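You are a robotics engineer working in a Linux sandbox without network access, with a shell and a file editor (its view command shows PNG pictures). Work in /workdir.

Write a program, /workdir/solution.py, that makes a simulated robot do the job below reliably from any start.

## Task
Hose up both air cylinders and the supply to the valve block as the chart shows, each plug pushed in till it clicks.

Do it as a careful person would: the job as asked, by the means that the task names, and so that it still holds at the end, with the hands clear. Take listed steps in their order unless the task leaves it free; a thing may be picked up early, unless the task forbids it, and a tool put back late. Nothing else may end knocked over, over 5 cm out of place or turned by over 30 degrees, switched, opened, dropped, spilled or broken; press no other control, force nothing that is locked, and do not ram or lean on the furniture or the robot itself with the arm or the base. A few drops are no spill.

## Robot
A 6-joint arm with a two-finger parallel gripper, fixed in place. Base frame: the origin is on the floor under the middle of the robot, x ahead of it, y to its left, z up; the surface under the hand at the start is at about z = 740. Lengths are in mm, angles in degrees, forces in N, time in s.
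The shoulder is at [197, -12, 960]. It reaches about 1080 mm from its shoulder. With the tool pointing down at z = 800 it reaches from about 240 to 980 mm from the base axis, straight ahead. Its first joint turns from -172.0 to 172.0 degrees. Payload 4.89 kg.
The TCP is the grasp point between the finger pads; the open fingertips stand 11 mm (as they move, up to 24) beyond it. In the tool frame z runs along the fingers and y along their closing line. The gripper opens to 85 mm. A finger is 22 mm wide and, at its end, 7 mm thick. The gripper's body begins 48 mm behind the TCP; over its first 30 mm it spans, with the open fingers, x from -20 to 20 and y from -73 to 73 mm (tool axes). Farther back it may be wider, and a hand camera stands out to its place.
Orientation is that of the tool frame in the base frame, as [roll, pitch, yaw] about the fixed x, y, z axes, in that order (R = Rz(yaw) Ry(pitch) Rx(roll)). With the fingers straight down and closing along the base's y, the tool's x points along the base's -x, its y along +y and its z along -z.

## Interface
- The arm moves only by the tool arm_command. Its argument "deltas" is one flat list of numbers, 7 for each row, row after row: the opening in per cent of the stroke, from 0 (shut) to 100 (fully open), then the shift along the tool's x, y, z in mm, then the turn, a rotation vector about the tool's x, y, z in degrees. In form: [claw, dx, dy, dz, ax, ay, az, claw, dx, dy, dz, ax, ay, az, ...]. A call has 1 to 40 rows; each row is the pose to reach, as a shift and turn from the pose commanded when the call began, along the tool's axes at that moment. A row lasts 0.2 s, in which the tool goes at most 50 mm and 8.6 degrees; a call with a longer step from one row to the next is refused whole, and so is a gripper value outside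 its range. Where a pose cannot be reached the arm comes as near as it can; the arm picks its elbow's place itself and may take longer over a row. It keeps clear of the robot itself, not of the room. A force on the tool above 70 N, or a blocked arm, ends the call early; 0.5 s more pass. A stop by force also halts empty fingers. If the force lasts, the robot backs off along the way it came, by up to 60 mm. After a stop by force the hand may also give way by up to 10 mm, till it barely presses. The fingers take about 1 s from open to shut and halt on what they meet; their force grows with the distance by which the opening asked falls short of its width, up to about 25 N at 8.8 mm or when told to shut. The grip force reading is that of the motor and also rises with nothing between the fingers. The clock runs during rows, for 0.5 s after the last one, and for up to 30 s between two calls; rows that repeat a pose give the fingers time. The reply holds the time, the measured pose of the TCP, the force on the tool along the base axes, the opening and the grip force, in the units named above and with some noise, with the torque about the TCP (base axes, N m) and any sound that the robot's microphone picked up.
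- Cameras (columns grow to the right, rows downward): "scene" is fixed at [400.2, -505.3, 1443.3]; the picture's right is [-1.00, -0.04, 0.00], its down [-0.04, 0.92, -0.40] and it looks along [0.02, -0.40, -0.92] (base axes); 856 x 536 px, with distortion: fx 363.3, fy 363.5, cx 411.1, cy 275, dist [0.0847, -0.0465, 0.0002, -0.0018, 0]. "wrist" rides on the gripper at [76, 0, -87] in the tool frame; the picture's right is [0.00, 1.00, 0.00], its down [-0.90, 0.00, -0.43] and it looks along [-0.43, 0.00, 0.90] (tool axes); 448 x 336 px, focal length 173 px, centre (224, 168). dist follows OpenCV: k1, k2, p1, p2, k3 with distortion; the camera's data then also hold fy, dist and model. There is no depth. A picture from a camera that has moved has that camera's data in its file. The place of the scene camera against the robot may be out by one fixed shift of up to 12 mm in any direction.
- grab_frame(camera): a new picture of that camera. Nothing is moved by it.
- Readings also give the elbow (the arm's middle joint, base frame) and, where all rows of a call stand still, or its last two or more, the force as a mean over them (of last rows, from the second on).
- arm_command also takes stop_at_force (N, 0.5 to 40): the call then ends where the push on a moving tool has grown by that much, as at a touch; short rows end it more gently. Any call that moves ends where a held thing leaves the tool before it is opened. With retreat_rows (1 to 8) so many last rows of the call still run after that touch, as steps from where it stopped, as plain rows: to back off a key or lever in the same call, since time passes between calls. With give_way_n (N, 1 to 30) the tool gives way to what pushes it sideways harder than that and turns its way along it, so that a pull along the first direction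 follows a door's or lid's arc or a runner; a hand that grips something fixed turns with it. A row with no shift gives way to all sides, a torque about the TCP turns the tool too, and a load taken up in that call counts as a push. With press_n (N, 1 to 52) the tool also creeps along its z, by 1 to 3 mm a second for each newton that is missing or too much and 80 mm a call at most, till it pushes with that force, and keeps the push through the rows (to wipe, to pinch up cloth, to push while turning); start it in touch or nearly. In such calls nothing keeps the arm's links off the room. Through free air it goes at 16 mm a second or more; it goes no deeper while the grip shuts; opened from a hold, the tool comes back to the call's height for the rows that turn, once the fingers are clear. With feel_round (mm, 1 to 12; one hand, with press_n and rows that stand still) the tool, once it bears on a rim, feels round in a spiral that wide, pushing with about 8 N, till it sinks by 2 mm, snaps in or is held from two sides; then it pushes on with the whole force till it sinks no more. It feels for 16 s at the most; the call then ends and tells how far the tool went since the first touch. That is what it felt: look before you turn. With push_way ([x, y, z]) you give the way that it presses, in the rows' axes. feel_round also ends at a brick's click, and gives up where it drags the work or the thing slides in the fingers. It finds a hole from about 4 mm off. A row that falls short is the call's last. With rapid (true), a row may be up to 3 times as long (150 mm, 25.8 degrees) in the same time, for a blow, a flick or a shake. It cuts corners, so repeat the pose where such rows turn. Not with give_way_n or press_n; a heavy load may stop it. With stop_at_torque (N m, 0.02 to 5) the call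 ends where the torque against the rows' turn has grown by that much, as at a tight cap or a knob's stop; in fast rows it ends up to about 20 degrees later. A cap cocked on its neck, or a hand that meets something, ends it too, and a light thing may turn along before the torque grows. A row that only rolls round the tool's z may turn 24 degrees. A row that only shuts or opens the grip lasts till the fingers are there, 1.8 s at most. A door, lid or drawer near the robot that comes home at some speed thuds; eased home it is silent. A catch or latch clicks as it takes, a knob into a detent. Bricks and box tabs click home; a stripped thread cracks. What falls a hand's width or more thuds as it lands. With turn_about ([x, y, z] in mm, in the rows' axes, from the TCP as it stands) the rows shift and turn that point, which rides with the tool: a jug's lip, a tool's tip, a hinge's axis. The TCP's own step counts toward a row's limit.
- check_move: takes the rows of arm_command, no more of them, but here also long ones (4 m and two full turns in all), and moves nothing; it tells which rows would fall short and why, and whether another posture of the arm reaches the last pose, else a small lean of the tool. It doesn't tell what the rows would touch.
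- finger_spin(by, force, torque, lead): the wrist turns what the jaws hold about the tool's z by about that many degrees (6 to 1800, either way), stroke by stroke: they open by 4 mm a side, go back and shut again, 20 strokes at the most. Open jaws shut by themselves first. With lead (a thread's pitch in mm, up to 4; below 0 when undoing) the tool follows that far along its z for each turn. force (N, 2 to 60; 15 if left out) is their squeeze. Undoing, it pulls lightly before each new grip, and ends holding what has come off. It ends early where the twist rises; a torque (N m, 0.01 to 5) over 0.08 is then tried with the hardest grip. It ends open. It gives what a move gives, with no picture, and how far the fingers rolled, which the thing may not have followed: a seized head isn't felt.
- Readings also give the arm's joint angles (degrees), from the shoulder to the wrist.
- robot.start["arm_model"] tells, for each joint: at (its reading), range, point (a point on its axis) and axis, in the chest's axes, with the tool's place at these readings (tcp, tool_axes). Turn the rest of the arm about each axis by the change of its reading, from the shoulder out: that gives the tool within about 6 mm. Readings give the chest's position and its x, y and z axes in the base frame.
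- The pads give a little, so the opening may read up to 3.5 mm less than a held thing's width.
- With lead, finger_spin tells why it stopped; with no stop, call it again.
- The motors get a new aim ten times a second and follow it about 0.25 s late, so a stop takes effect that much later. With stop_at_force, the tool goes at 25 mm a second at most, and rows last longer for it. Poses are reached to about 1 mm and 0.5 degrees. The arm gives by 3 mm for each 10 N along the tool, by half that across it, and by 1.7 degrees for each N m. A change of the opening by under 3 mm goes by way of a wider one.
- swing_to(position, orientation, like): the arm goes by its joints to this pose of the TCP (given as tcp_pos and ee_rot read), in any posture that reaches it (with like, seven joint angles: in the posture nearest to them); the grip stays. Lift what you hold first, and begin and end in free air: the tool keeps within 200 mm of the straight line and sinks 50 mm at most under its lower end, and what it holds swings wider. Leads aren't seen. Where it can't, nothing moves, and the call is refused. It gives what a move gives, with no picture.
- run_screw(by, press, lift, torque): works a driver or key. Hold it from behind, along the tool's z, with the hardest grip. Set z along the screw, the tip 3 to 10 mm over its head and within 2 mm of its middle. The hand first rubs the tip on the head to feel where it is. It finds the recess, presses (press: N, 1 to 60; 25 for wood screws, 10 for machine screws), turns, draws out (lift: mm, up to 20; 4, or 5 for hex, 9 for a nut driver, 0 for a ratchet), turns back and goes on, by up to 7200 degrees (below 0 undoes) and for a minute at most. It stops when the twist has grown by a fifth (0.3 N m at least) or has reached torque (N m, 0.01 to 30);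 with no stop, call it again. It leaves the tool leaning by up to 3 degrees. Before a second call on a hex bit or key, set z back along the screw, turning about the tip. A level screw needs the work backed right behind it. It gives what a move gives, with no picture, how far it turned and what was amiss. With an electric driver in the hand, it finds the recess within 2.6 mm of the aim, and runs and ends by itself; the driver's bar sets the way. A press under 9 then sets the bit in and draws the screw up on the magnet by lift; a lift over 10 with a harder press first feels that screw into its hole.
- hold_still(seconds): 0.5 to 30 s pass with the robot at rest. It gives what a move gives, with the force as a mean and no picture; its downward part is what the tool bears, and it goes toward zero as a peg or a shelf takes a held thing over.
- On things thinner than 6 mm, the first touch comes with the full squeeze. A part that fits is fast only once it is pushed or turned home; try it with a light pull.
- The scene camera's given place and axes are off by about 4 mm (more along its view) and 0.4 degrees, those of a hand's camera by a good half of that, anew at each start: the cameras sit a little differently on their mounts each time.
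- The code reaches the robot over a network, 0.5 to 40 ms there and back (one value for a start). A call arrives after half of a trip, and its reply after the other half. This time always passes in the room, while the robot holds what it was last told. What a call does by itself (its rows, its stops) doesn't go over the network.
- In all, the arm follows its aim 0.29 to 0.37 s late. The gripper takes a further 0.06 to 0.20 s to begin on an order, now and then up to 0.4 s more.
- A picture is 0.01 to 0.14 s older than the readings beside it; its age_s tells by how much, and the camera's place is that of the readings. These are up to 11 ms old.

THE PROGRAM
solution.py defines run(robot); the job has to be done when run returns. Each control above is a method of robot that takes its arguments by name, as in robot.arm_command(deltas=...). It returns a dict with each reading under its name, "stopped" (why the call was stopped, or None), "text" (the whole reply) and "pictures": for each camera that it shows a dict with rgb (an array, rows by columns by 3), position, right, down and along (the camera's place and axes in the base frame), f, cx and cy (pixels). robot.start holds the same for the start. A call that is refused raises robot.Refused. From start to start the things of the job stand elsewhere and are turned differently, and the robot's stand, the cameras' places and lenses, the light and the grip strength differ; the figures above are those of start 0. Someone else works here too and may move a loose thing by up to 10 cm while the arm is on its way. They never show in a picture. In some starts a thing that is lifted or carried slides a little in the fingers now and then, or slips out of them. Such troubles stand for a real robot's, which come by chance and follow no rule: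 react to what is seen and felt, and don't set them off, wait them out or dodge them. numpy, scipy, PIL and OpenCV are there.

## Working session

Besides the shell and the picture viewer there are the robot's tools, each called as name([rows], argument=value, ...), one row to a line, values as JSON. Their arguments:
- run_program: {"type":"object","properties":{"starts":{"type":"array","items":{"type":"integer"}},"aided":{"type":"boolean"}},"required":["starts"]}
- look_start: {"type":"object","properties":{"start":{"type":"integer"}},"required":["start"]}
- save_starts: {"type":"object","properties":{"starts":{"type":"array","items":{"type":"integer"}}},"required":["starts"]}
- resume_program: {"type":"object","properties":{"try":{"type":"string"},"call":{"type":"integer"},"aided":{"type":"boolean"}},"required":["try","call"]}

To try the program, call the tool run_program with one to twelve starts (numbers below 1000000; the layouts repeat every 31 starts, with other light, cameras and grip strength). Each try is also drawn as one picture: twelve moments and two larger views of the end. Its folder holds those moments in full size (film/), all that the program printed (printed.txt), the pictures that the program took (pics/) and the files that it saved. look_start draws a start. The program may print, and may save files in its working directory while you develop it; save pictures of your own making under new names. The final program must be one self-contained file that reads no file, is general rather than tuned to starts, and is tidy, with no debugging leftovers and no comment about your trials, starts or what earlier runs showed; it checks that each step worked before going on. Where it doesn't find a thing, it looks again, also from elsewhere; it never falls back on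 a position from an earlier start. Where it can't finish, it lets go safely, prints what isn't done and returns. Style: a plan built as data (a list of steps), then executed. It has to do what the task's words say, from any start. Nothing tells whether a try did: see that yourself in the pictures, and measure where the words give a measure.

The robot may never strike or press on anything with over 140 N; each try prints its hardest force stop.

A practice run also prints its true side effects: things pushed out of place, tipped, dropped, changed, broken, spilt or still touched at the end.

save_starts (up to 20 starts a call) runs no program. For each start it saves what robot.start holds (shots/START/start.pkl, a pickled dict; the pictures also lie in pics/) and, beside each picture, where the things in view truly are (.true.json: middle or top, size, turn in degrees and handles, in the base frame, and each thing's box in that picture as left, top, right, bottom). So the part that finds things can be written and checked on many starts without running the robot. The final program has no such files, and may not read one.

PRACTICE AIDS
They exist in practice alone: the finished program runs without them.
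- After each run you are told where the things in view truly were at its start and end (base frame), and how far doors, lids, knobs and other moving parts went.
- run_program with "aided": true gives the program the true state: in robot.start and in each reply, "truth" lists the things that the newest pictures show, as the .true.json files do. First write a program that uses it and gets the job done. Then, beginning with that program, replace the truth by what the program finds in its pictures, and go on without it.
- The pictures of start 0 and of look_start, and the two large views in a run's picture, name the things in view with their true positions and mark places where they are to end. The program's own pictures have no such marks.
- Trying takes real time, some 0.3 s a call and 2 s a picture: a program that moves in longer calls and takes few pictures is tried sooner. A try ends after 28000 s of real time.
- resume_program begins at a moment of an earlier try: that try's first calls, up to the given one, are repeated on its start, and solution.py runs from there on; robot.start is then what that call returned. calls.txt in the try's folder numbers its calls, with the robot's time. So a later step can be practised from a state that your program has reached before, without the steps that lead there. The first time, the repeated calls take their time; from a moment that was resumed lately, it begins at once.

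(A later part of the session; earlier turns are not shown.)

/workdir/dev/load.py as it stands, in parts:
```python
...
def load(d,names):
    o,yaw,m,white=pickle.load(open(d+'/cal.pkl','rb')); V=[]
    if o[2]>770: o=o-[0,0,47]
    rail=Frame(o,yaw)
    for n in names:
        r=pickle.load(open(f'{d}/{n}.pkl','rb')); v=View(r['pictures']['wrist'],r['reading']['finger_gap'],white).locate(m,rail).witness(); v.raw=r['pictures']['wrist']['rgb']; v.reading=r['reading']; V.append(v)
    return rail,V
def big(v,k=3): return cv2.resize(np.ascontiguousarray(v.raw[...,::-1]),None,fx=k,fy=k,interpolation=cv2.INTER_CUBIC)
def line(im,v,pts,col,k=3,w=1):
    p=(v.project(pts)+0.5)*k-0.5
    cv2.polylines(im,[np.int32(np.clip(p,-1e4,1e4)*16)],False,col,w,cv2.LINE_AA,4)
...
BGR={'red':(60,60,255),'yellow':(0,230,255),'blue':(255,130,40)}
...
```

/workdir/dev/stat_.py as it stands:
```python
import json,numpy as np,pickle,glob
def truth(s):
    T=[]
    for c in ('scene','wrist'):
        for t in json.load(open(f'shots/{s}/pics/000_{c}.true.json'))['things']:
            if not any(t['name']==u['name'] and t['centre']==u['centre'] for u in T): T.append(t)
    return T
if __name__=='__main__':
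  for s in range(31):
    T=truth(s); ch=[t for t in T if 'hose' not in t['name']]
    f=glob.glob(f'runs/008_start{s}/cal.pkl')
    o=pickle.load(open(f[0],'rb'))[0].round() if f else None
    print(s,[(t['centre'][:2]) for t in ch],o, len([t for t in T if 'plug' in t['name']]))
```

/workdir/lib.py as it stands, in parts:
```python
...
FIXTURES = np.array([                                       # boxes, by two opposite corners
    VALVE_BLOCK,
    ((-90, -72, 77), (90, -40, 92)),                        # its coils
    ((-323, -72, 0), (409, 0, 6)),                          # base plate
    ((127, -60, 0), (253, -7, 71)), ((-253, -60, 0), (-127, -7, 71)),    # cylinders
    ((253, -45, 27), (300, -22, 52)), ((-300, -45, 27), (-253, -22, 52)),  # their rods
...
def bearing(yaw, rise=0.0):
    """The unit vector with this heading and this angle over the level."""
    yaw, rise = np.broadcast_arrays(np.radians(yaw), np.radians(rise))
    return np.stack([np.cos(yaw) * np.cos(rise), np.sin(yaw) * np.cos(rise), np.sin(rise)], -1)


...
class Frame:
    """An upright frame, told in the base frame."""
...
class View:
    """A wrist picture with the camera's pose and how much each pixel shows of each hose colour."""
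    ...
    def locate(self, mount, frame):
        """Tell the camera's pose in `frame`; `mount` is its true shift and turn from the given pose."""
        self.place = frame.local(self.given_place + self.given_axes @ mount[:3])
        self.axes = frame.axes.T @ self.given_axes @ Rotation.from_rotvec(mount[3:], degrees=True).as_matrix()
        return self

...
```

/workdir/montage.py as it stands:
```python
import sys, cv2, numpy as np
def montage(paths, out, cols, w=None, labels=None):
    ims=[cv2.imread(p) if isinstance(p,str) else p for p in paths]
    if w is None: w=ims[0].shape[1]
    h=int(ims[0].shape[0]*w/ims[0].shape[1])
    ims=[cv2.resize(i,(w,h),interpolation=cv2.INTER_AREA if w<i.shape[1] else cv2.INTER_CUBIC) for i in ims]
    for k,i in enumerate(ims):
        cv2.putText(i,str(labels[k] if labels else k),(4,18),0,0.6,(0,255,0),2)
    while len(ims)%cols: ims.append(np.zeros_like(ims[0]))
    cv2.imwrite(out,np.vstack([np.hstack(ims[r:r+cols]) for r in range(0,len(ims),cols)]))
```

```bash
cd /workdir; grep -v '^    #' runs/009_start10/log.txt | cut -c1-210 | head -90
```

```text
> find_ports [call 0]
< find_ports None pics 1-8
    frame Frame(origin=array([ 401. , -576.8,  740. ]), yaw=np.float64(0.029808861174137266)) [-2.8  0.4  2.1 -0.   0.1  0. ]
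> plug_in the blue hose from valve A1 to cylinder A1 [call 16]
> survey 0.0 [call 16]
< survey Scene pics 9-17
    [('b', 1.1, True), ('b', 1.2, True), ('y', 4.2, True), ('y', 1.5, True), ('r', 2.2, True)] {'b': 11.0, 'y': 10.9, 'r': 10.9} 10
> look_closely Plug(blue [78.6 88.4  7.6] y-0 r1.1 s0.97) Grip(Pose[88.1 88.4 24.7][-0.  0.  0.] gap 27 cost 0) [call 35]
< look_closely Plug(blue [78.3 88.2  7.5] y-1 r0.0 s0.99) pics 18-20
> take Grip(Pose[87.8 88.  24.7][-1.  0.  0.] gap 27 cost 0) 15.0 [call 41]
< take Pose[88.1 88.2 24.8][-0.9  0.1  0. ] 
> bring Pose[88.1 88.2 24.8][-0.9  0.1  0. ] Pose[68.  20.7 64.3][90.   0.1  0. ] False [call 48]
! bring it slipped out of the fingers pics 21-20
NOTE the blue hose from valve A1 to cylinder A1: it slipped out of the fingers
> let_go [call 49]
> survey 25.0 [call 51]
< survey Scene pics 21-29
    [('b', 1.2, True), ('b', 1.0, True), ('y', 5.4, True), ('y', 1.7, True), ('r', 2.0, True)] {'b': 10.9, 'y': 10.6, 'r': 11.2} 10
> look_closely Plug(blue [69.5 85.1  7.4] y5 r1.1 s0.97) Grip(Pose[79.  85.9 24.7][4.6 0.  0. ] gap 27 cost 0) [call 70]
< look_closely Plug(blue [69.3 85.1  7.5] y4 r0.0 s0.98) pics 30-32
> take Grip(Pose[78.7 85.8 24.7][4.1 0.  0. ] gap 27 cost 0) 15.0 [call 76]
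< take Pose[79.3 85.9 24.5][ 4.2  0.  -0.1] 
> bring Pose[79.3 85.9 24.5][ 4.2  0.  -0.1] Pose[68. 21. 64.][90. -0.  0.] False [call 86]
> push_home Pose[68. 21. 64.][90. -0.  0.] [call 90]
< push_home True 
> holds_fast [call 97]
< holds_fast True 
> let_go [call 100]
< plug_in None pics 9-33
> plug_in the blue hose from valve A1 to cylinder A1 [call 102]
> survey 0.0 [call 102]
< survey Scene pics 34-42
    [('b', 2.2, True), ('b', 1.2, True), ('y', 4.5, True), ('y', 1.5, True), ('r', 2.1, True)] {'b': 10.8, 'y': 8.4, 'r': 11.0} 10
> shift Scene Hose(2.2) Plug(blue [283.9 190.2   8. ] y188 r1.7 s0.96) [call 121]
> take Grip(Pose[228.8 180.9  27.2][195.5   0.    0. ] gap 18 cost 3) 6.5 [call 122]
< take Pose[229.2 180.7  26.8][195.7  -0.4  -0. ] 
NOTE the blue hose from valve A1 to cylinder A1: the plug lay awkwardly
> let_go [call 133]
> survey 25.0 [call 134]
< survey Scene pics 43-51
    [('b', 2.1, True), ('b', 1.2, True), ('y', 7.0, True), ('y', 1.9, True), ('r', 2.2, True)] {'b': 11.0, 'y': 7.8, 'r': 11.2} 10
> look_closely Plug(blue [279.1 193.7   7.7] y190 r1.0 s0.96) Grip(Pose[270.6 186.8  27.8][189.7   0.  -15. ] gap 27 cost 69) [call 153]
< look_closely Plug(blue [278.7 193.9   7.5] y190 r0.0 s0.98) pics 52-54
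> take Grip(Pose[266.3 185.9  29.3][189.6  10.  -15. ] gap 27 cost 69) 15.0 [call 159]
< take Pose[266.7 186.7  29.3][189.4  10.  -14.7] 
> bring Pose[266.7 186.7  29.3][189.4  10.  -14.7] Pose[142.   24.   69.4][90.  10.1  0. ] True [call 169]
> push_home Pose[142.   24.   69.4][90.  10.1  0. ] [call 173]
< push_home True 
> holds_fast [call 184]
< holds_fast True 
> let_go [call 188]
< plug_in None pics 34-55
> plug_in the blue hose from valve A2 to cylinder A2 [call 190]
> survey 0.0 [call 190]
< survey Scene pics 56-64
    [('b', 4.3, True), ('b', 1.1, True), ('y', 6.5, True), ('y', 2.9, True), ('r', 1.9, True)] {'b': 11.1, 'y': 9.0, 'r': 11.4} 10
> look_closely Plug(blue [-80.2  81.1   7.8] y175 r2.6 s0.97) Grip(Pose[-89.2  87.1  27.8][175.2   0.   15. ] gap 27 cost 54) [call 208]
< look_closely Plug(blue [-80.1  81.2   7.5] y175 r0.0 s0.98) pics 65-67
> take Grip(Pose[-89.1  87.5  27.8][174.8   0.   15. ] gap 27 cost 54) 15.0 [call 214]
< take Pose[-88.5  87.7  29.4][174.9  -0.1  15.4] 
> bring Pose[-88.5  87.7  29.4][174.9  -0.1  15.4] Pose[-68.   20.   69.6][90.  -0.1  0. ] False [call 224]
> push_home Pose[-68.   20.   69.6][90.  -0.1  0. ] [call 228]
< push_home True 
> holds_fast [call 239]
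< holds_fast True 
> let_go [call 242]
< plug_in None pics 56-68
> plug_in the blue hose from valve A2 to cylinder A2 [call 244]
> survey 0.0 [call 244]
< survey Scene pics 69-77
    [('b', 3.8, True), ('b', 2.2, True), ('y', 8.1, True), ('y', 15.4, True), ('r', 1.9, True)] {'b': 11.4, 'y': 8.9, 'r': 11.2} 10
> shift Scene Hose(2.2) Plug(blue [-294.7  137.9    8.1] y8 r5.2 s0.95) [call 263]
> take Grip(Pose[-136.4  134.6   32.7][-12.   0.   0.] gap 18 cost 11) 6.5 [call 264]
< take Pose[-136.3  135.1   32.8][-12.1   0.2  -0. ] 
NOTE the blue hose from valve A2 to cylinder A2: the plug lay awkwardly
> let_go [call 278]
> survey 25.0 [call 279]
< survey Scene pics 78-86
    [('b', 4.0, True), ('b', 3.0, True), ('y', 7.9, True), ('y', 4.8, True), ('r', 2.0, True)] {'b': 11.1, 'y': 9.3, 'r': 11.3} 10
> look_closely Plug(blue [-230.5  252.     8.6] y315 r3.1 s0.97) Grip(Pose[-226.3  237.3   29.8][-44.6  10.   20. ] gap 27 cost 94) [call 297]
< look_closely Plug(blue [-230.9  252.5    9. ] y314 r1.2 s0.97) pics 87-89
> take Grip(Pose[-227.   237.7   29.8][-45.9  10.   20. ] gap 27 cost 94) 15.0 [call 303]
< take Pose[-226.8  237.6   29.9][-45.6  10.   19.8] 
> bring Pose[-226.8  237.6   29.9][-45.6  10.   19.8] Pose[-142.    24.9   68.9][90.  11.2  0. ] True [call 313]
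! bring it slipped out of the fingers pics 90-89
NOTE the blue hose from valve A2 to cylinder A2: it slipped out of the fingers
> let_go [call 314]
> survey 25.0 [call 316]
< survey Scene pics 90-98
    [('b', 4.6, True), ('b', 2.6, True), ('y', 7.9, True), ('y', 5.5, True), ('r', 2.2, True)] {'b': 11.6, 'y': 9.0, 'r': 11.3} 10
```

View /workdir/runs/009_start10/film.png

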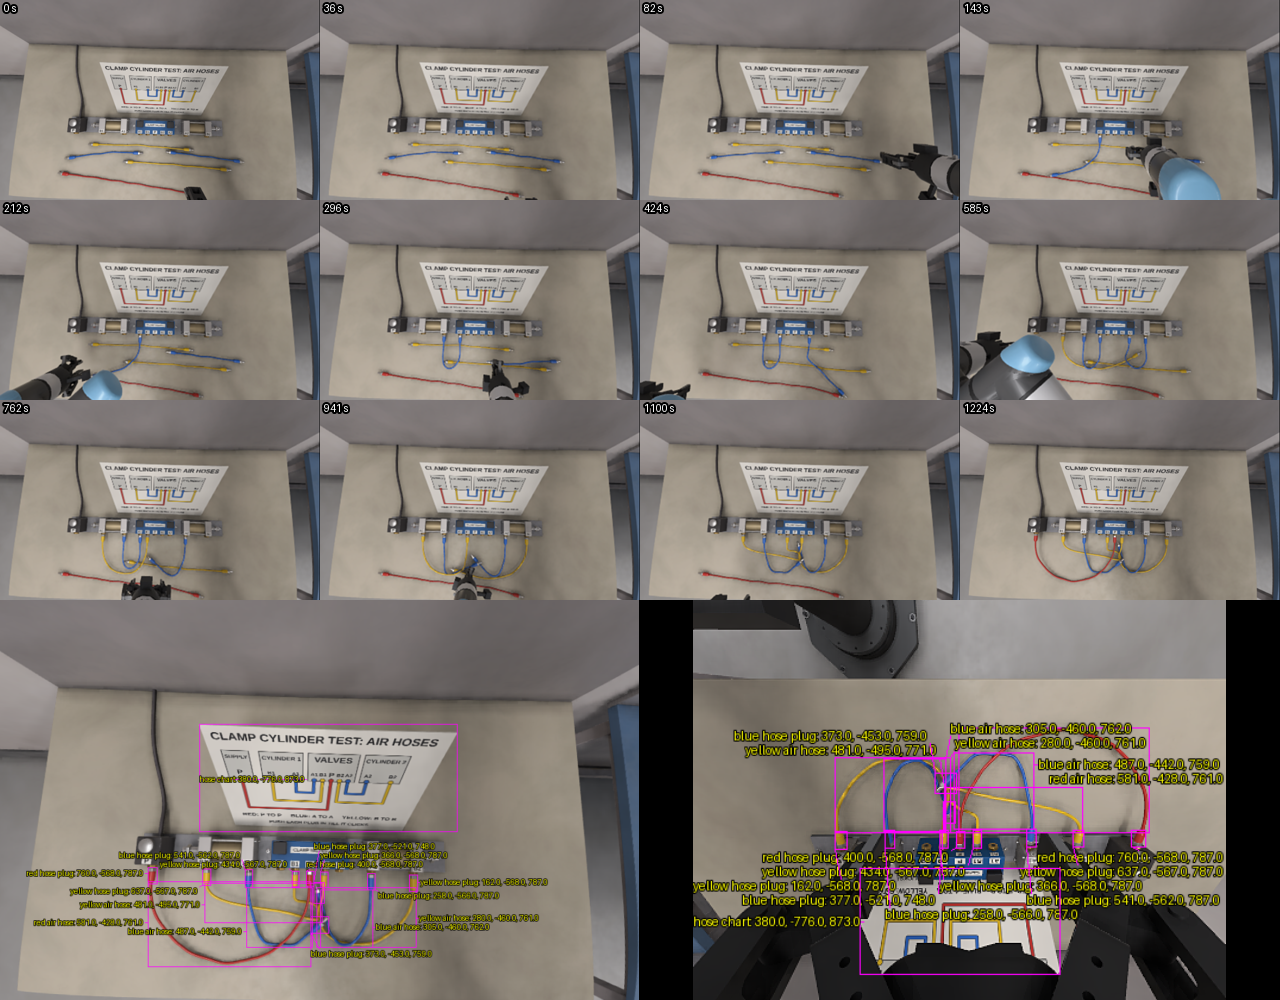

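```bash
cd /workdir; awk '/^> take/{p=1} /^> survey/{p=0} p' runs/009_start10/log.txt | grep -v '^[<>] \(take\|let_go\|bring\)' | sed 's/Pose//; s/^    //' | cut -c1-200 | awk 'NR<=10 || (NR>=17 && NR<=42) || (NR>=62 && NR<=84)'
```

```text
#42 t60 [86.8 89.2 92.4][ 0.3  0.  -0.1] F [-0.1 -0.1 -0.1] gap 27.4   
#43 t61 [87.8 88.1 51.1][-0.9  0.1  0.1] F [-0.3  0.5 -0.2] gap 27.4   
#44 t62 [86.9 87.8 47.3][-0.9  0.1  0. ] F [-0.4  0.1 -0.1] gap 27.4   
#45 t62 [88.2 87.9 46.6][-0.9 -0.4 -0. ] F [0.7 0.9 0. ] gap 27.4   
#46 t64 [88.1 87.1 24.8][-0.9  0.1  0.1] F [ 0.6 -0.8 -0.2] gap 27.4   {'stop_at_force': 6}
#47 t65 [88.1 88.2 24.8][-0.9  0.1  0. ] F [-1.   0.   0.2] gap 27.4   
#48 t66 [88.1 88.1 24.7][-1.   0.1  0. ] F [-0.1  0.  -0.2] gap 14.8   
#49 t68 [ 85.9  89.6 112.4][-1.   0.1  0. ] F [ 0.1 -0.4 -0.1] gap 0.0   
! bring it slipped out of the fingers pics 21-20
NOTE the blue hose from valve A1 to cylinder A1: it slipped out of the fingers
#81 t109 [78.5 86.7 46.6][ 4.2 -0.1  0. ] F [-0.  -0.3  0.1] gap 27.4   
#82 t110 [78.7 84.6 47.8][3.7 0.5 0. ] F [-0.3  0.7  0.3] gap 27.4   
#83 t111 [79.9 85.8 46.4][ 4.2 -0.1  0. ] F [ 0.2 -0.6 -0.4] gap 27.4   
#84 t113 [78.1 85.8 25.5][ 4.2  0.  -0. ] F [ 0.2 -0.2 -0.2] gap 27.4   {'stop_at_force': 6}
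#85 t113 [79.3 85.9 24.5][ 4.2  0.  -0.1] F [-0.5 -0.5 -0.2] gap 27.4   
#86 t115 [79.3 85.9 24.5][ 4.2  0.  -0.1] F [0.  0.1 0. ] gap 15.0   
#87 t116 [ 78.8  86.5 110.5][ 4.2  0.  -0. ] F [ 0.8 -0.  -0.6] gap 15.0   
#88 t118 [ 73.8 139.1 110.1][47.1 -0.2 -0. ] F [-0.4  0.3  0.5] gap 15.0   
#89 t120 [ 68.5 105.2 110.3][89.6  0.3 -0.2] F [-0.1  0.6  0.1] gap 15.0   
> push_home [68. 21. 64.][90. -0.  0.] [call 90]
#91 t122 [69.2 55.7 65.2][90.5  0.  -0. ] F [ 0.4 -0.4 -0.4] gap 15.0   
#92 t123 [67.6 40.  65.1][90.  0. -0.] F [ 0.8 -1.  -0.4] gap 15.0   
#93 t123 [67.7 41.  64. ][90.  0. -0.] F [-0.5 -0.7 -0.6] gap 15.0   
#94 t126 [67.2 30.5 64.2][89.9 -0.2  0. ] F [-0.2  3.3 -2.3] gap 15.0   
#95 t127 [67.3 27.  63.9][89.9 -0.1  0. ] F [-0.8  2.9 -0.2] gap 15.0   
#96 t129 [66.9 24.4 63.9][90.1 -0.3 -0.1] F [1.1 8.9 1.5] gap 15.0   
#97 t130 [67.  20.5 64.3][90.2 -0.4 -0.1] F [ 1.4 10.4  1.4] gap 15.0  ['heard: snap'] 
< push_home True 
> holds_fast [call 97]
#98 t131 [67.1 20.7 64. ][90.   0.2 -0.1] F [ 1.2 -4.3 -1.7] gap 15.0   
#99 t132 [66.9 20.8 63.9][90.2  0.4 -0.2] F [ 3.9 -7.9 -2.6] gap 15.0   
#100 t133 [66.9 20.8 64. ][90.2  0.2 -0.2] F [ 2.6 -2.2 -0.1] gap 15.0   
< holds_fast True 
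#101 t134 [65.8 22.2 63.9][89.8 -0.2  0.2] F [ 0.7 -0.6 -0.2] gap 26.0   
#102 t136 [ 67.4  21.5 124.5][89.8 -0.2  0.2] F [0.  0.1 0.1] gap 26.0   
< plug_in None pics 9-33
#165 t221 [263.1 179.4  50.7][189.4  10.1 -15.2] F [ 0.3 -0.2  0.3] gap 26.9   
#166 t222 [263.1 180.3  49.6][189.3   9.5 -14.7] F [-0.7  0.4  0.5] gap 26.9   
#167 t224 [266.7 185.4  30.5][189.9  10.1 -15.3] F [-0.2 -0.4 -0.2] gap 26.9   {'stop_at_force': 6}
#168 t224 [266.7 186.7  29.3][189.4  10.  -14.7] F [-0.2 -1.1  0.1] gap 26.9   
#169 t226 [266.7 186.7  29.4][189.4  10.  -14.7] F [ 0.   0.1 -0. ] gap 15.1   
#170 t227 [256.2 162.8 108.9][189.5  10.  -14.8] F [ 1.4  0.9 -0.1] gap 15.1   
#171 t230 [198.4 138.9 111.1][139.8  10.4  -7.4] F [-0.  -0.5 -0.1] gap 15.1   
#172 t232 [140.2 107.7 109.8][90.3  9.9  0.5] F [ 0.3  1.  -0.5] gap 15.1   
> push_home [142.   24.   69.4][90.  10.1  0. ] [call 173]
#174 t233 [141.9  58.1  71.6][89.8  9.9  0. ] F [ 0.2 -1.1 -0.1] gap 15.1   
#175 t234 [142.4  44.6  70.5][89.7 10.1 -0.3] F [ 0.5 -0.1 -0.3] gap 15.1   
#176 t235 [142.8  44.3  69.5][90.2 10.3  0. ] F [ 0.2 -0.1  0.5] gap 15.1   
#177 t236 [142.   43.2  69.7][90.2  9.8 -0. ] F [ 1.1 -0.  -0.1] gap 15.1   
#178 t236 [141.6  44.5  68.4][90.2 10.3 -0. ] F [-0.3  0.1 -0.3] gap 15.1   
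#179 t237 [141.8  44.2  69.4][89.7  9.8  0. ] F [-0.2  0.3  0.7] gap 15.1   
#180 t240 [140.6  33.1  70.1][89.6  9.6  0. ] F [-1.2  2.1  0.1] gap 15.1   
#181 t241 [140.8  29.7  70.1][89.6  9.6  0. ] F [-1.4  3.2  0.5] gap 15.1   
#182 t243 [141.1  26.7  70.3][89.3  9.4  0.2] F [-4.6  8.2  1.1] gap 15.1   
#183 t244 [141.   23.2  70.1][89.3  9.5  0.2] F [-4.7 10.9  2.8] gap 15.1   
#184 t246 [141.1  21.1  70.1][89.4  9.1  0.3] F [-5.3 15.9  2. ] gap 15.1  ['heard: snap'] 
< push_home True 
> holds_fast [call 184]
#185 t247 [141.1  21.3  69.8][89.5  9.6  0.1] F [-2.6  2.1 -2.4] gap 15.1   
```

```bash
cd /workdir; grep -n "heard" runs/009_start10/log.txt | sed 's/Pose//' | cut -c1-170; grep -n -A6 '> holds_fast' runs/009_start10/log.txt | grep '#' | sed 's/Pose//; s/^[0-9]*-  *//' | cut -c1-90 | tail -28
```

```text
56:    #97 t130 [67.  20.5 64.3][90.2 -0.4 -0.1] F [ 1.4 10.4  1.4] gap 15.0  ['heard: snap'] 
123:    #184 t246 [141.1  21.1  70.1][89.4  9.1  0.3] F [-5.3 15.9  2. ] gap 15.1  ['heard: snap'] 
169:    #239 t313 [-68.5  17.6  70. ][89.8 -0.7 -0.1] F [-1.5 10.   1.3] gap 15.5  ['heard: snap'] 
268:    #370 t490 [-143.1   27.7   68.6][89.9 22.5 -0.2] F [-0.6 13.6  1. ] gap 15.0  ['heard: snap'] 
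328:    #440 t575 [237.4  16.1  63.1][90.2 -0.7  0.2] F [-5.9 20.   5.5] gap 17.2  ['heard: snap'] 
364:    #482 t628 [-35.2 134.6  82.6][60.9 -0.2 -0.4] F [-18.3 -24.5  -5. ] gap 14.7  ['heard: pop'] 
424:    #567 t739 [33.2 19.2 68.2][89.9 -0.4  0.3] F [-2.4 12.3  3. ] gap 14.9  ['heard: snap'] 
492:    #655 t845 [-238.6   19.3   64.8][89.7 -0.7  0.1] F [-4.  15.2  3.9] gap 14.9  ['heard: snap'] 
526:    #695 t896 [ 38.6 141.2  80.1][127.2  -0.8  -0.3] F [ 19.1 -28.4  -4. ] gap 14.7  ['heard: pop'] 
585:    #776 t1002 [410. 185. 185.][89.8 -0.2  0.3] F [ 0.5 -0.1  0.6] gap 85.5  ['heard: thud'] 
633:    #839 t1074 [-34.3  15.4  62.6][89.7 -0.9  0.3] F [-3.3 13.4  2.1] gap 15.7  ['heard: snap'] 
680:    #895 t1144 [359.   17.1  65.4][89.8 -1.   0.3] F [-6.8 15.9  0.8] gap 17.4  ['heard: snap'] 
730:    #954 t1216 [-0.8 18.7 64.4][90.  -0.6  0.2] F [-3.6 12.7 -2.3] gap 14.7  ['heard: snap'] 
#371 t491 [-143.    28.    68.5][89.7 23.2 -0.2] F [-2.5  0.6  0.2] gap 15.0   
#372 t492 [-142.9   28.2   68.5][89.8 23.6 -0.2] F [-3.1 -5.3 -1.2] gap 15.0   
#373 t493 [-142.8   28.2   69.2][89.8 23.7 -0.2] F [-2.8 -8.  -1.9] gap 15.0   
#374 t494 [-142.9   28.2   69.3][89.9 23.6 -0.3] F [-1.  -2.3 -0.5] gap 15.0   
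#441 t577 [237.3  16.3  63. ][90.3 -0.1  0.1] F [-2.7  6.4  4.1] gap 17.2   
#442 t578 [237.2  16.5  62.9][90.3  0.5 -0.1] F [-0.6 -3.7  2.2] gap 17.2   
#443 t579 [237.1  16.6  62.9][90.3  0.5 -0.1] F [ 0.8 -7.5 -0.3] gap 17.2   
#444 t580 [237.2  16.5  62.9][90.2  0.5 -0. ] F [-3.4 -4.7  1.9] gap 17.2   
#568 t740 [33.2 19.4 67.8][89.9  0.3  0.3] F [-1.9 -4.   0.1] gap 14.9   
#569 t741 [33.2 19.4 67.8][89.9  0.3  0.3] F [-1.8 -5.2 -1. ] gap 14.9   
#570 t743 [33.2 19.5 67.9][89.9  0.3  0.3] F [-1.3 -8.8 -3.4] gap 14.9   
#571 t743 [33.2 19.5 67.9][89.9  0.3  0.3] F [-1.5 -4.7 -0.9] gap 14.9   
#656 t846 [-238.6   19.4   64.6][89.7 -0.3 -0. ] F [-3.4  3.9  0. ] gap 14.9   
#657 t848 [-238.6   19.6   64.4][89.7  0.2 -0. ] F [-2.2 -7.8 -2.5] gap 14.9   
#658 t848 [-238.7   19.6   64.5][89.8  0.  -0.1] F [-0.8 -2.6 -1.1] gap 14.9   
#659 t850 [-238.7   20.7   64.7][89.8  0.  -0.1] F [-0.2 -0.6 -0.2] gap 26.1   
#840 t1076 [-34.5  15.5  62.8][89.7 -0.3  0.1] F [-0.5 -0.  -2.7] gap 15.7   
#841 t1077 [-34.6  15.6  62.7][89.7  0.  -0. ] F [-0.  -5.4 -2.3] gap 15.7   
#842 t1078 [-34.6  15.9  63. ][89.7  0.  -0. ] F [ 0.5 -8.3 -4.2] gap 15.0   
#843 t1079 [-34.7  15.9  63. ][89.8  0.  -0. ] F [ 2.8 -5.6 -2.1] gap 15.0   
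#896 t1146 [358.7  17.3  65.3][90.  -0.4  0. ] F [-0.5  3.4 -1.3] gap 17.4   
#897 t1147 [358.7  17.5  65.2][89.9  0.   0. ] F [-0.1 -4.3 -2.8] gap 17.4   
#898 t1148 [358.7  17.5  65.2][89.9  0.1  0. ] F [ 0.8 -6.7 -3.5] gap 17.4   
#899 t1149 [358.8  17.5  65.4][89.9  0.   0.1] F [-1.4 -1.7 -2.1] gap 17.4   
#955 t1217 [-0.9 18.9 64.3][90.  -0.2  0.1] F [-2.5 -0.6 -6.7] gap 14.7   
#956 t1218 [-0.9 19.  64.1][90.   0.1  0.1] F [-2.1 -6.1 -6.5] gap 14.7   
#957 t1219 [-0.9 18.9 64.2][90.   0.1  0.1] F [-2.7 -2.7 -6.7] gap 14.7   
#958 t1221 [-0.9 18.9 64.2][90.   0.1  0.1] F [-0.1 -0.1 -0.2] gap 26.2   
```

```bash
cd /workdir; cat >> dev/load.py <<'E'
def view(d,n):
    r=pickle.load(open(f'{d}/w{n:03d}.pkl','rb')); p=r['picture']; p['rgb']=cv2.imdecode(p['rgb'],1)
    v=View(p,r['gap'],r['white']).locate(r['mount'],Frame(*r['frame'])); v.raw=p['rgb']; v.meta=r
    return v
def sketch(S,k=0.6):
    im=np.full((int(440*k),int(1000*k),3),70,np.uint8)
    f=lambda p:np.int32((np.asarray(p)[...,:2]+(480,110))*k*16)
    for lo,hi in FIXTURES: cv2.rectangle(im,tuple(f(lo).tolist()),tuple(f(hi).tolist()),(140,140,140),1,8,4)
    segs=[(a[2],c,a,b) for c,P in S['hoses'] for a,b in zip(P,P[1:])]
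    for z,c,a,b in sorted(segs,key=lambda s:s[0]):
        cv2.line(im,tuple(f(a).tolist()),tuple(f(b).tolist()),BGR[c],2 if z<14 else 4,cv2.LINE_AA,4)
    for c,m,y,r,s in S['plugs']:
        cv2.line(im,tuple(f(m).tolist()),tuple(f(m+22*bearing(y)).tolist()),BGR[c],int(13*k),cv2.LINE_AA,4)
        cv2.line(im,tuple(f(m-3*bearing(y)).tolist()),tuple(f(m-25*bearing(y)).tolist()),(255,255,255),int(7*k),cv2.LINE_AA,4)
    return im
E
cat > dev/sv.py <<'E'
from load import *
d=glob.glob('runs/'+sys.argv[1]+'*')[0] if not sys.argv[1].startswith('runs') else sys.argv[1]
F=sorted(glob.glob(d+'/s[0-9]*.pkl')); lo,hi=(map(int,sys.argv[2:4]) if len(sys.argv)>2 else (0,999))
F=[f for f in F if lo<=int(f[-7:-4])<=hi]
montage([sketch(pickle.load(open(f,'rb')),0.45) for f in F],'v/a.png',4,450,[f[-7:-4] for f in F])
E
cat > dev/pv.py <<'E'
from load import *
d=sys.argv[1]; N=list(map(int,sys.argv[4:]))
montage([big(view(d,n),2) for n in N],'v/b.png',int(sys.argv[2]),int(sys.argv[3]),N)
E
python3 dev/sv.py runs/009_start10; grep -n "pop" -B14 runs/009_start10/log.txt | grep -v 'gap 2[0-9]' | sed 's/Pose//g' | cut -c1-170
```

```text
356-    #479 t624 [-102.9   93.4   25.1][31.2  0.1  0.1] F [0.2 0.1 0.1] gap 14.7   
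357-< take [-102.9   93.4   25.1][31.2  0.1  0.1] 
358-> bring [-102.9   93.4   25.1][31.2  0.1  0.1] [34.  19.9 64.6][90.   0.1  0. ] True [call 479]
359-    #480 t626 [-104.3   94.7  108.7][31.2  0.2  0.1] F [-0.1 -0.1 -0.3] gap 14.7   
360-    #481 t627 [-42.4 124.5 105.9][60.2  3.4  0.3] F [-29.3 -46.8 -18.5] gap 14.7   
361-! bring the hose is caught pics 128-127
362-NOTE the yellow hose from valve B1 to cylinder B1: the hose is caught
363-> let_go [call 481]
364:    #482 t628 [-35.2 134.6  82.6][60.9 -0.2 -0.4] F [-18.3 -24.5  -5. ] gap 14.7  ['heard: pop'] 
--
518-    #692 t892 [105.9 120.4  24.3][165.9  -0.1   0. ] F [ 0.  -0.1  0.2] gap 16.7   
519-< take [106.  120.1  24.4][165.9  -0.1   0. ] 
520-> bring [106.  120.1  24.4][165.9  -0.1   0. ] [-34.   19.9  63.9][90.  -0.1  0. ] True [call 692]
521-    #693 t893 [104.1 118.5 108.9][165.9   0.    0.1] F [ 0.5 -2.  -3.3] gap 16.7   
522-    #694 t895 [ 43.3 128.9 110.8][127.6   3.    0.6] F [ 20.1 -37.1 -11.9] gap 14.7   
523-! bring the hose is caught pics 187-186
524-NOTE the yellow hose from valve B2 to cylinder B2: the hose is caught
525-> let_go [call 694]
526:    #695 t896 [ 38.6 141.2  80.1][127.2  -0.8  -0.3] F [ 19.1 -28.4  -4. ] gap 14.7  ['heard: pop'] 
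```

View /workdir/v/a.png

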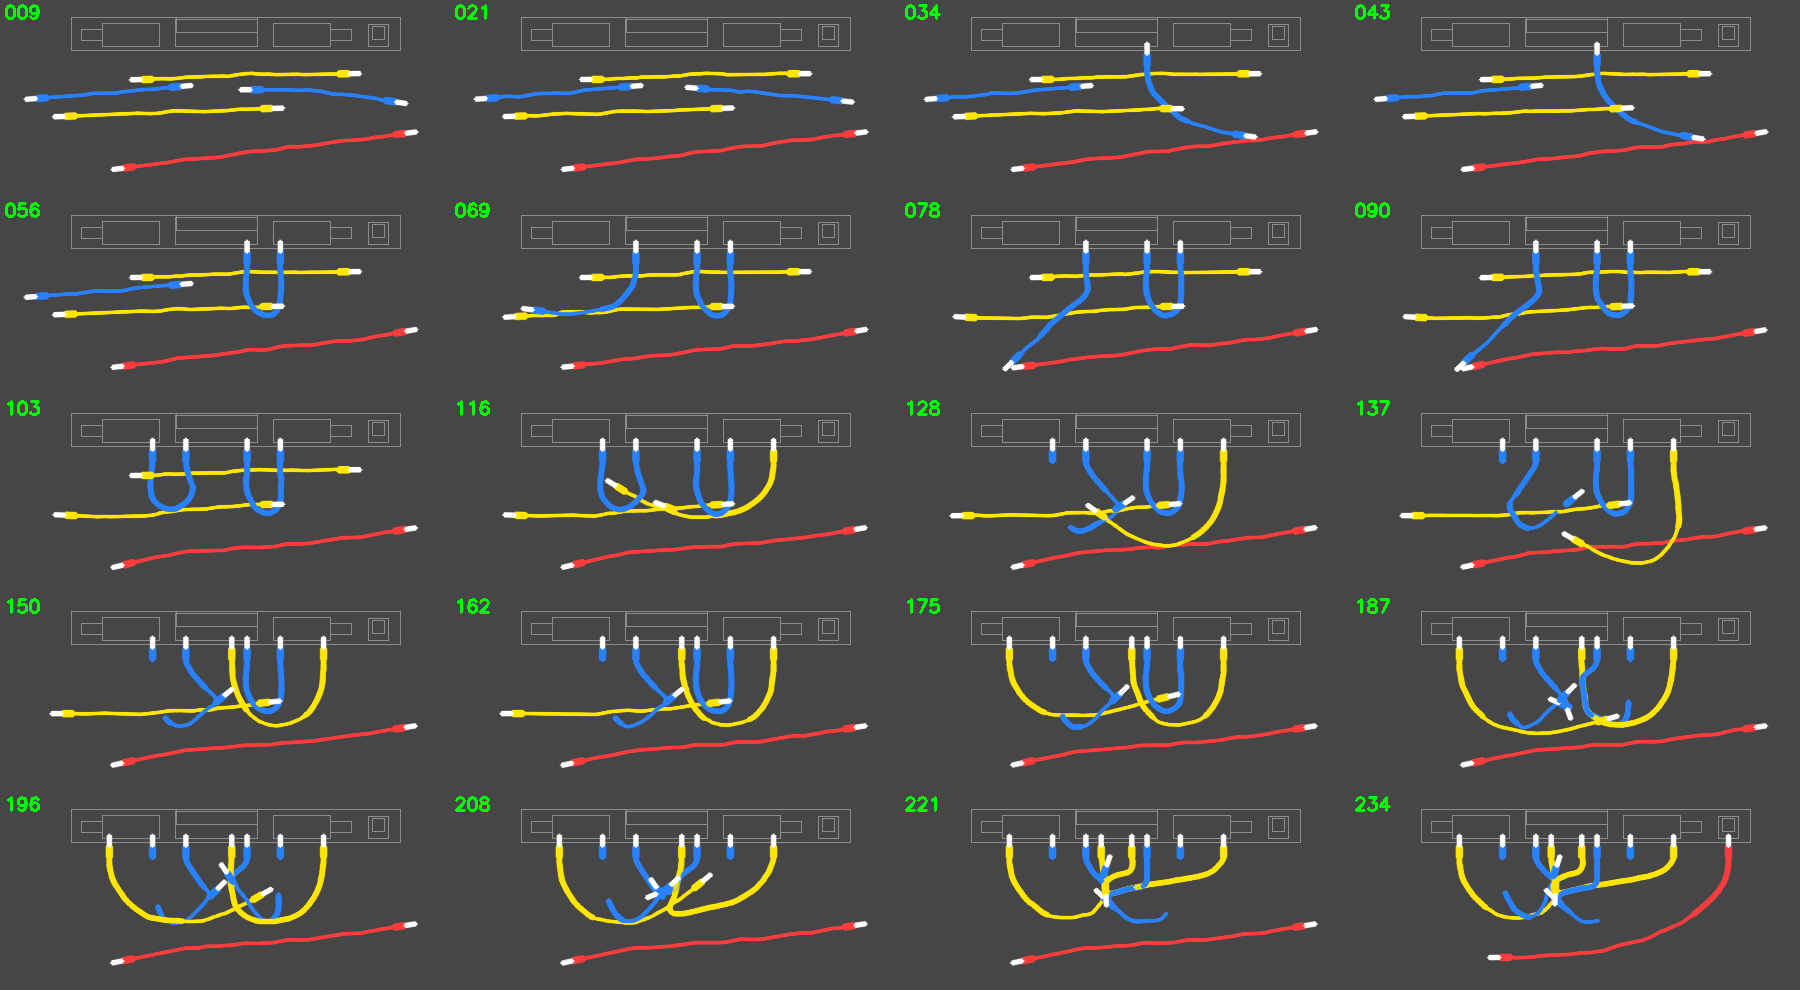

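```bash
cd /workdir; grep -E '^    #(12[7-9]|13[0-3]|27[2-8]|31[1-4]|35[3-9]|36[0-9]) ' runs/009_start10/log.txt | sed 's/Pose//; s/^ *//' | cut -c1-120; python3 dev/pv.py runs/009_start10 3 600 33 55 68 102 115 149; sed -n 48,52p runs/009_start10/calls.txt | cut -c1-200
```

```text
#127 t172 [229.1 181.7  26.8][195.2   0.1   0.1] F [ 0.6 -0.3 -0.6] gap 18.7   {'stop_at_force': 6}
#128 t173 [229.2 180.7  26.8][195.7  -0.4  -0. ] F [0.5 0.1 0.4] gap 18.7   
#129 t174 [229.2 180.7  26.8][195.7  -0.4  -0. ] F [-0.1 -0.  -0.1] gap 5.0   
#130 t175 [229.2 181.7  45.3][195.2   0.2  -0.3] F [ 0.5  0.6 -0.7] gap 5.0   
#131 t176 [222.1 145.1  46.2][195.6   0.1   0.1] F [ 0.8  0.4 -0.9] gap 5.0   
#132 t178 [223.4 146.8  33.2][195.6   0.1   0.2] F [ 0.8  0.5 -0.2] gap 5.0   {'stop_at_force': 5}
#133 t179 [223.4 146.8  33.2][195.6   0.1   0.2] F [ 0.3  0.1 -0.1] gap 21.9   
#272 t358 [-137.6  135.9   35. ][-12.1   0.1  -0. ] F [ 0.4  0.3 -0.2] gap 18.9   {'stop_at_force': 6}
#273 t359 [-136.3  135.1   32.8][-12.1   0.2  -0. ] F [ 0.6 -0.9  1. ] gap 18.9   
#274 t360 [-136.2  135.    32.8][-12.1   0.2  -0. ] F [ 0.4 -0.5  0. ] gap 4.4   
#275 t361 [-137.4  134.1   50. ][-12.1   0.2  -0. ] F [-1.3 -1.  -0.3] gap 4.4   
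#276 t363 [-73.3 135.8  51.7][-61.6   0.1   0.2] F [0.1 1.6 0.2] gap 4.4   
#277 t365 [-78.3 134.4  35.5][-62.   -0.3   0. ] F [-0.5  2.1 -0.7] gap 4.4   {'stop_at_force': 5}
#278 t366 [-78.3 134.4  35.7][-62.   -0.3   0. ] F [-0.3  0.5 -0. ] gap 22.4   
#311 t411 [-227.7  236.4   31.2][-45.6  10.   19.8] F [ 0.3  0.1 -0.4] gap 27.2   {'stop_at_force': 6}
#312 t412 [-226.8  237.6   29.9][-45.6  10.   19.8] F [-0.2  0.6 -0.2] gap 27.2   
#313 t414 [-226.7  236.6   30.2][-46.    9.9  19.8] F [ 0.4 -0.9  3.7] gap 14.5   
#314 t415 [-230.1  225.7   60.2][-45.5   9.7  19.6] F [-0.9  1.1  0.6] gap 0.0 stopped in row 4: the held thing left the
#353 t470 [-142.5   62.1   71.3][90.1 23.1 -0.1] F [ 0.5 -1.   0.8] gap 15.0   
#354 t471 [-142.4   49.2   68. ][90.2 23.1 -0.1] F [-1.3  0.3  0.6] gap 15.0   
#355 t472 [-142.4   49.2   67.9][89.7 23.2  0.5] F [-0.5 -0.3 -0.4] gap 15.0   
#356 t473 [-141.2   50.3   68.6][90.2 23.7 -0.1] F [-0.5 -0.2 -0.2] gap 15.0   
#357 t473 [-142.6   49.    68.7][89.7 23.1 -0.1] F [-1.4 -0.5  0.1] gap 15.0   
#358 t474 [-142.6   50.1   68.7][90.3 23.2 -0. ] F [ 0.1 -0.7  0. ] gap 15.0   
#359 t475 [-141.7   49.1   68.7][89.8 23.2 -0. ] F [ 0.2 -0.8 -0.6] gap 15.0   
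#360 t477 [-141.4   43.2   67.1][89.9 22.  -0. ] F [-1.3 18.7  0.7] gap 15.0   
#361 t478 [-142.9   43.7   69. ][90.  24.2 -0. ] F [-1.2  1.2 -2.3] gap 15.0   
#362 t479 [-142.    48.5   70.8][89.9 23.8  0.1] F [-0.7  0.4  0.1] gap 15.0   
#363 t480 [-142.1   48.6   70.4][90.  23.3  0.1] F [-1.5 -0.5 -0.4] gap 15.0   
#364 t481 [-141.2   49.9   69.3][90.  23.2  0.1] F [-0.6 -0.2  0. ] gap 15.0   
#365 t482 [-141.2   49.8   70.1][90.  23.2  0.1] F [ 0.3 -1.  -0.2] gap 15.0   
#366 t483 [-142.5   48.3   71.1][90.  23.2 -0.4] F [-1.4 -0.1 -0.9] gap 15.0   
#367 t485 [-143.    38.2   68.7][89.7 22.8 -0.2] F [-3.4  4.7  0.3] gap 15.0   
#368 t487 [-143.4   34.1   68.6][90.  23.  -0.3] F [-1.   4.4 -0.2] gap 15.0   
#369 t488 [-143.3   31.8   68.5][89.9 22.7 -0.2] F [-1.1 13.   2.1] gap 15.0   
48 66.5 s arm_command
49 67.9 s arm_command
50 69.3 s arm_command
51 70.2 s arm_command
52 71.0 s arm_command
```

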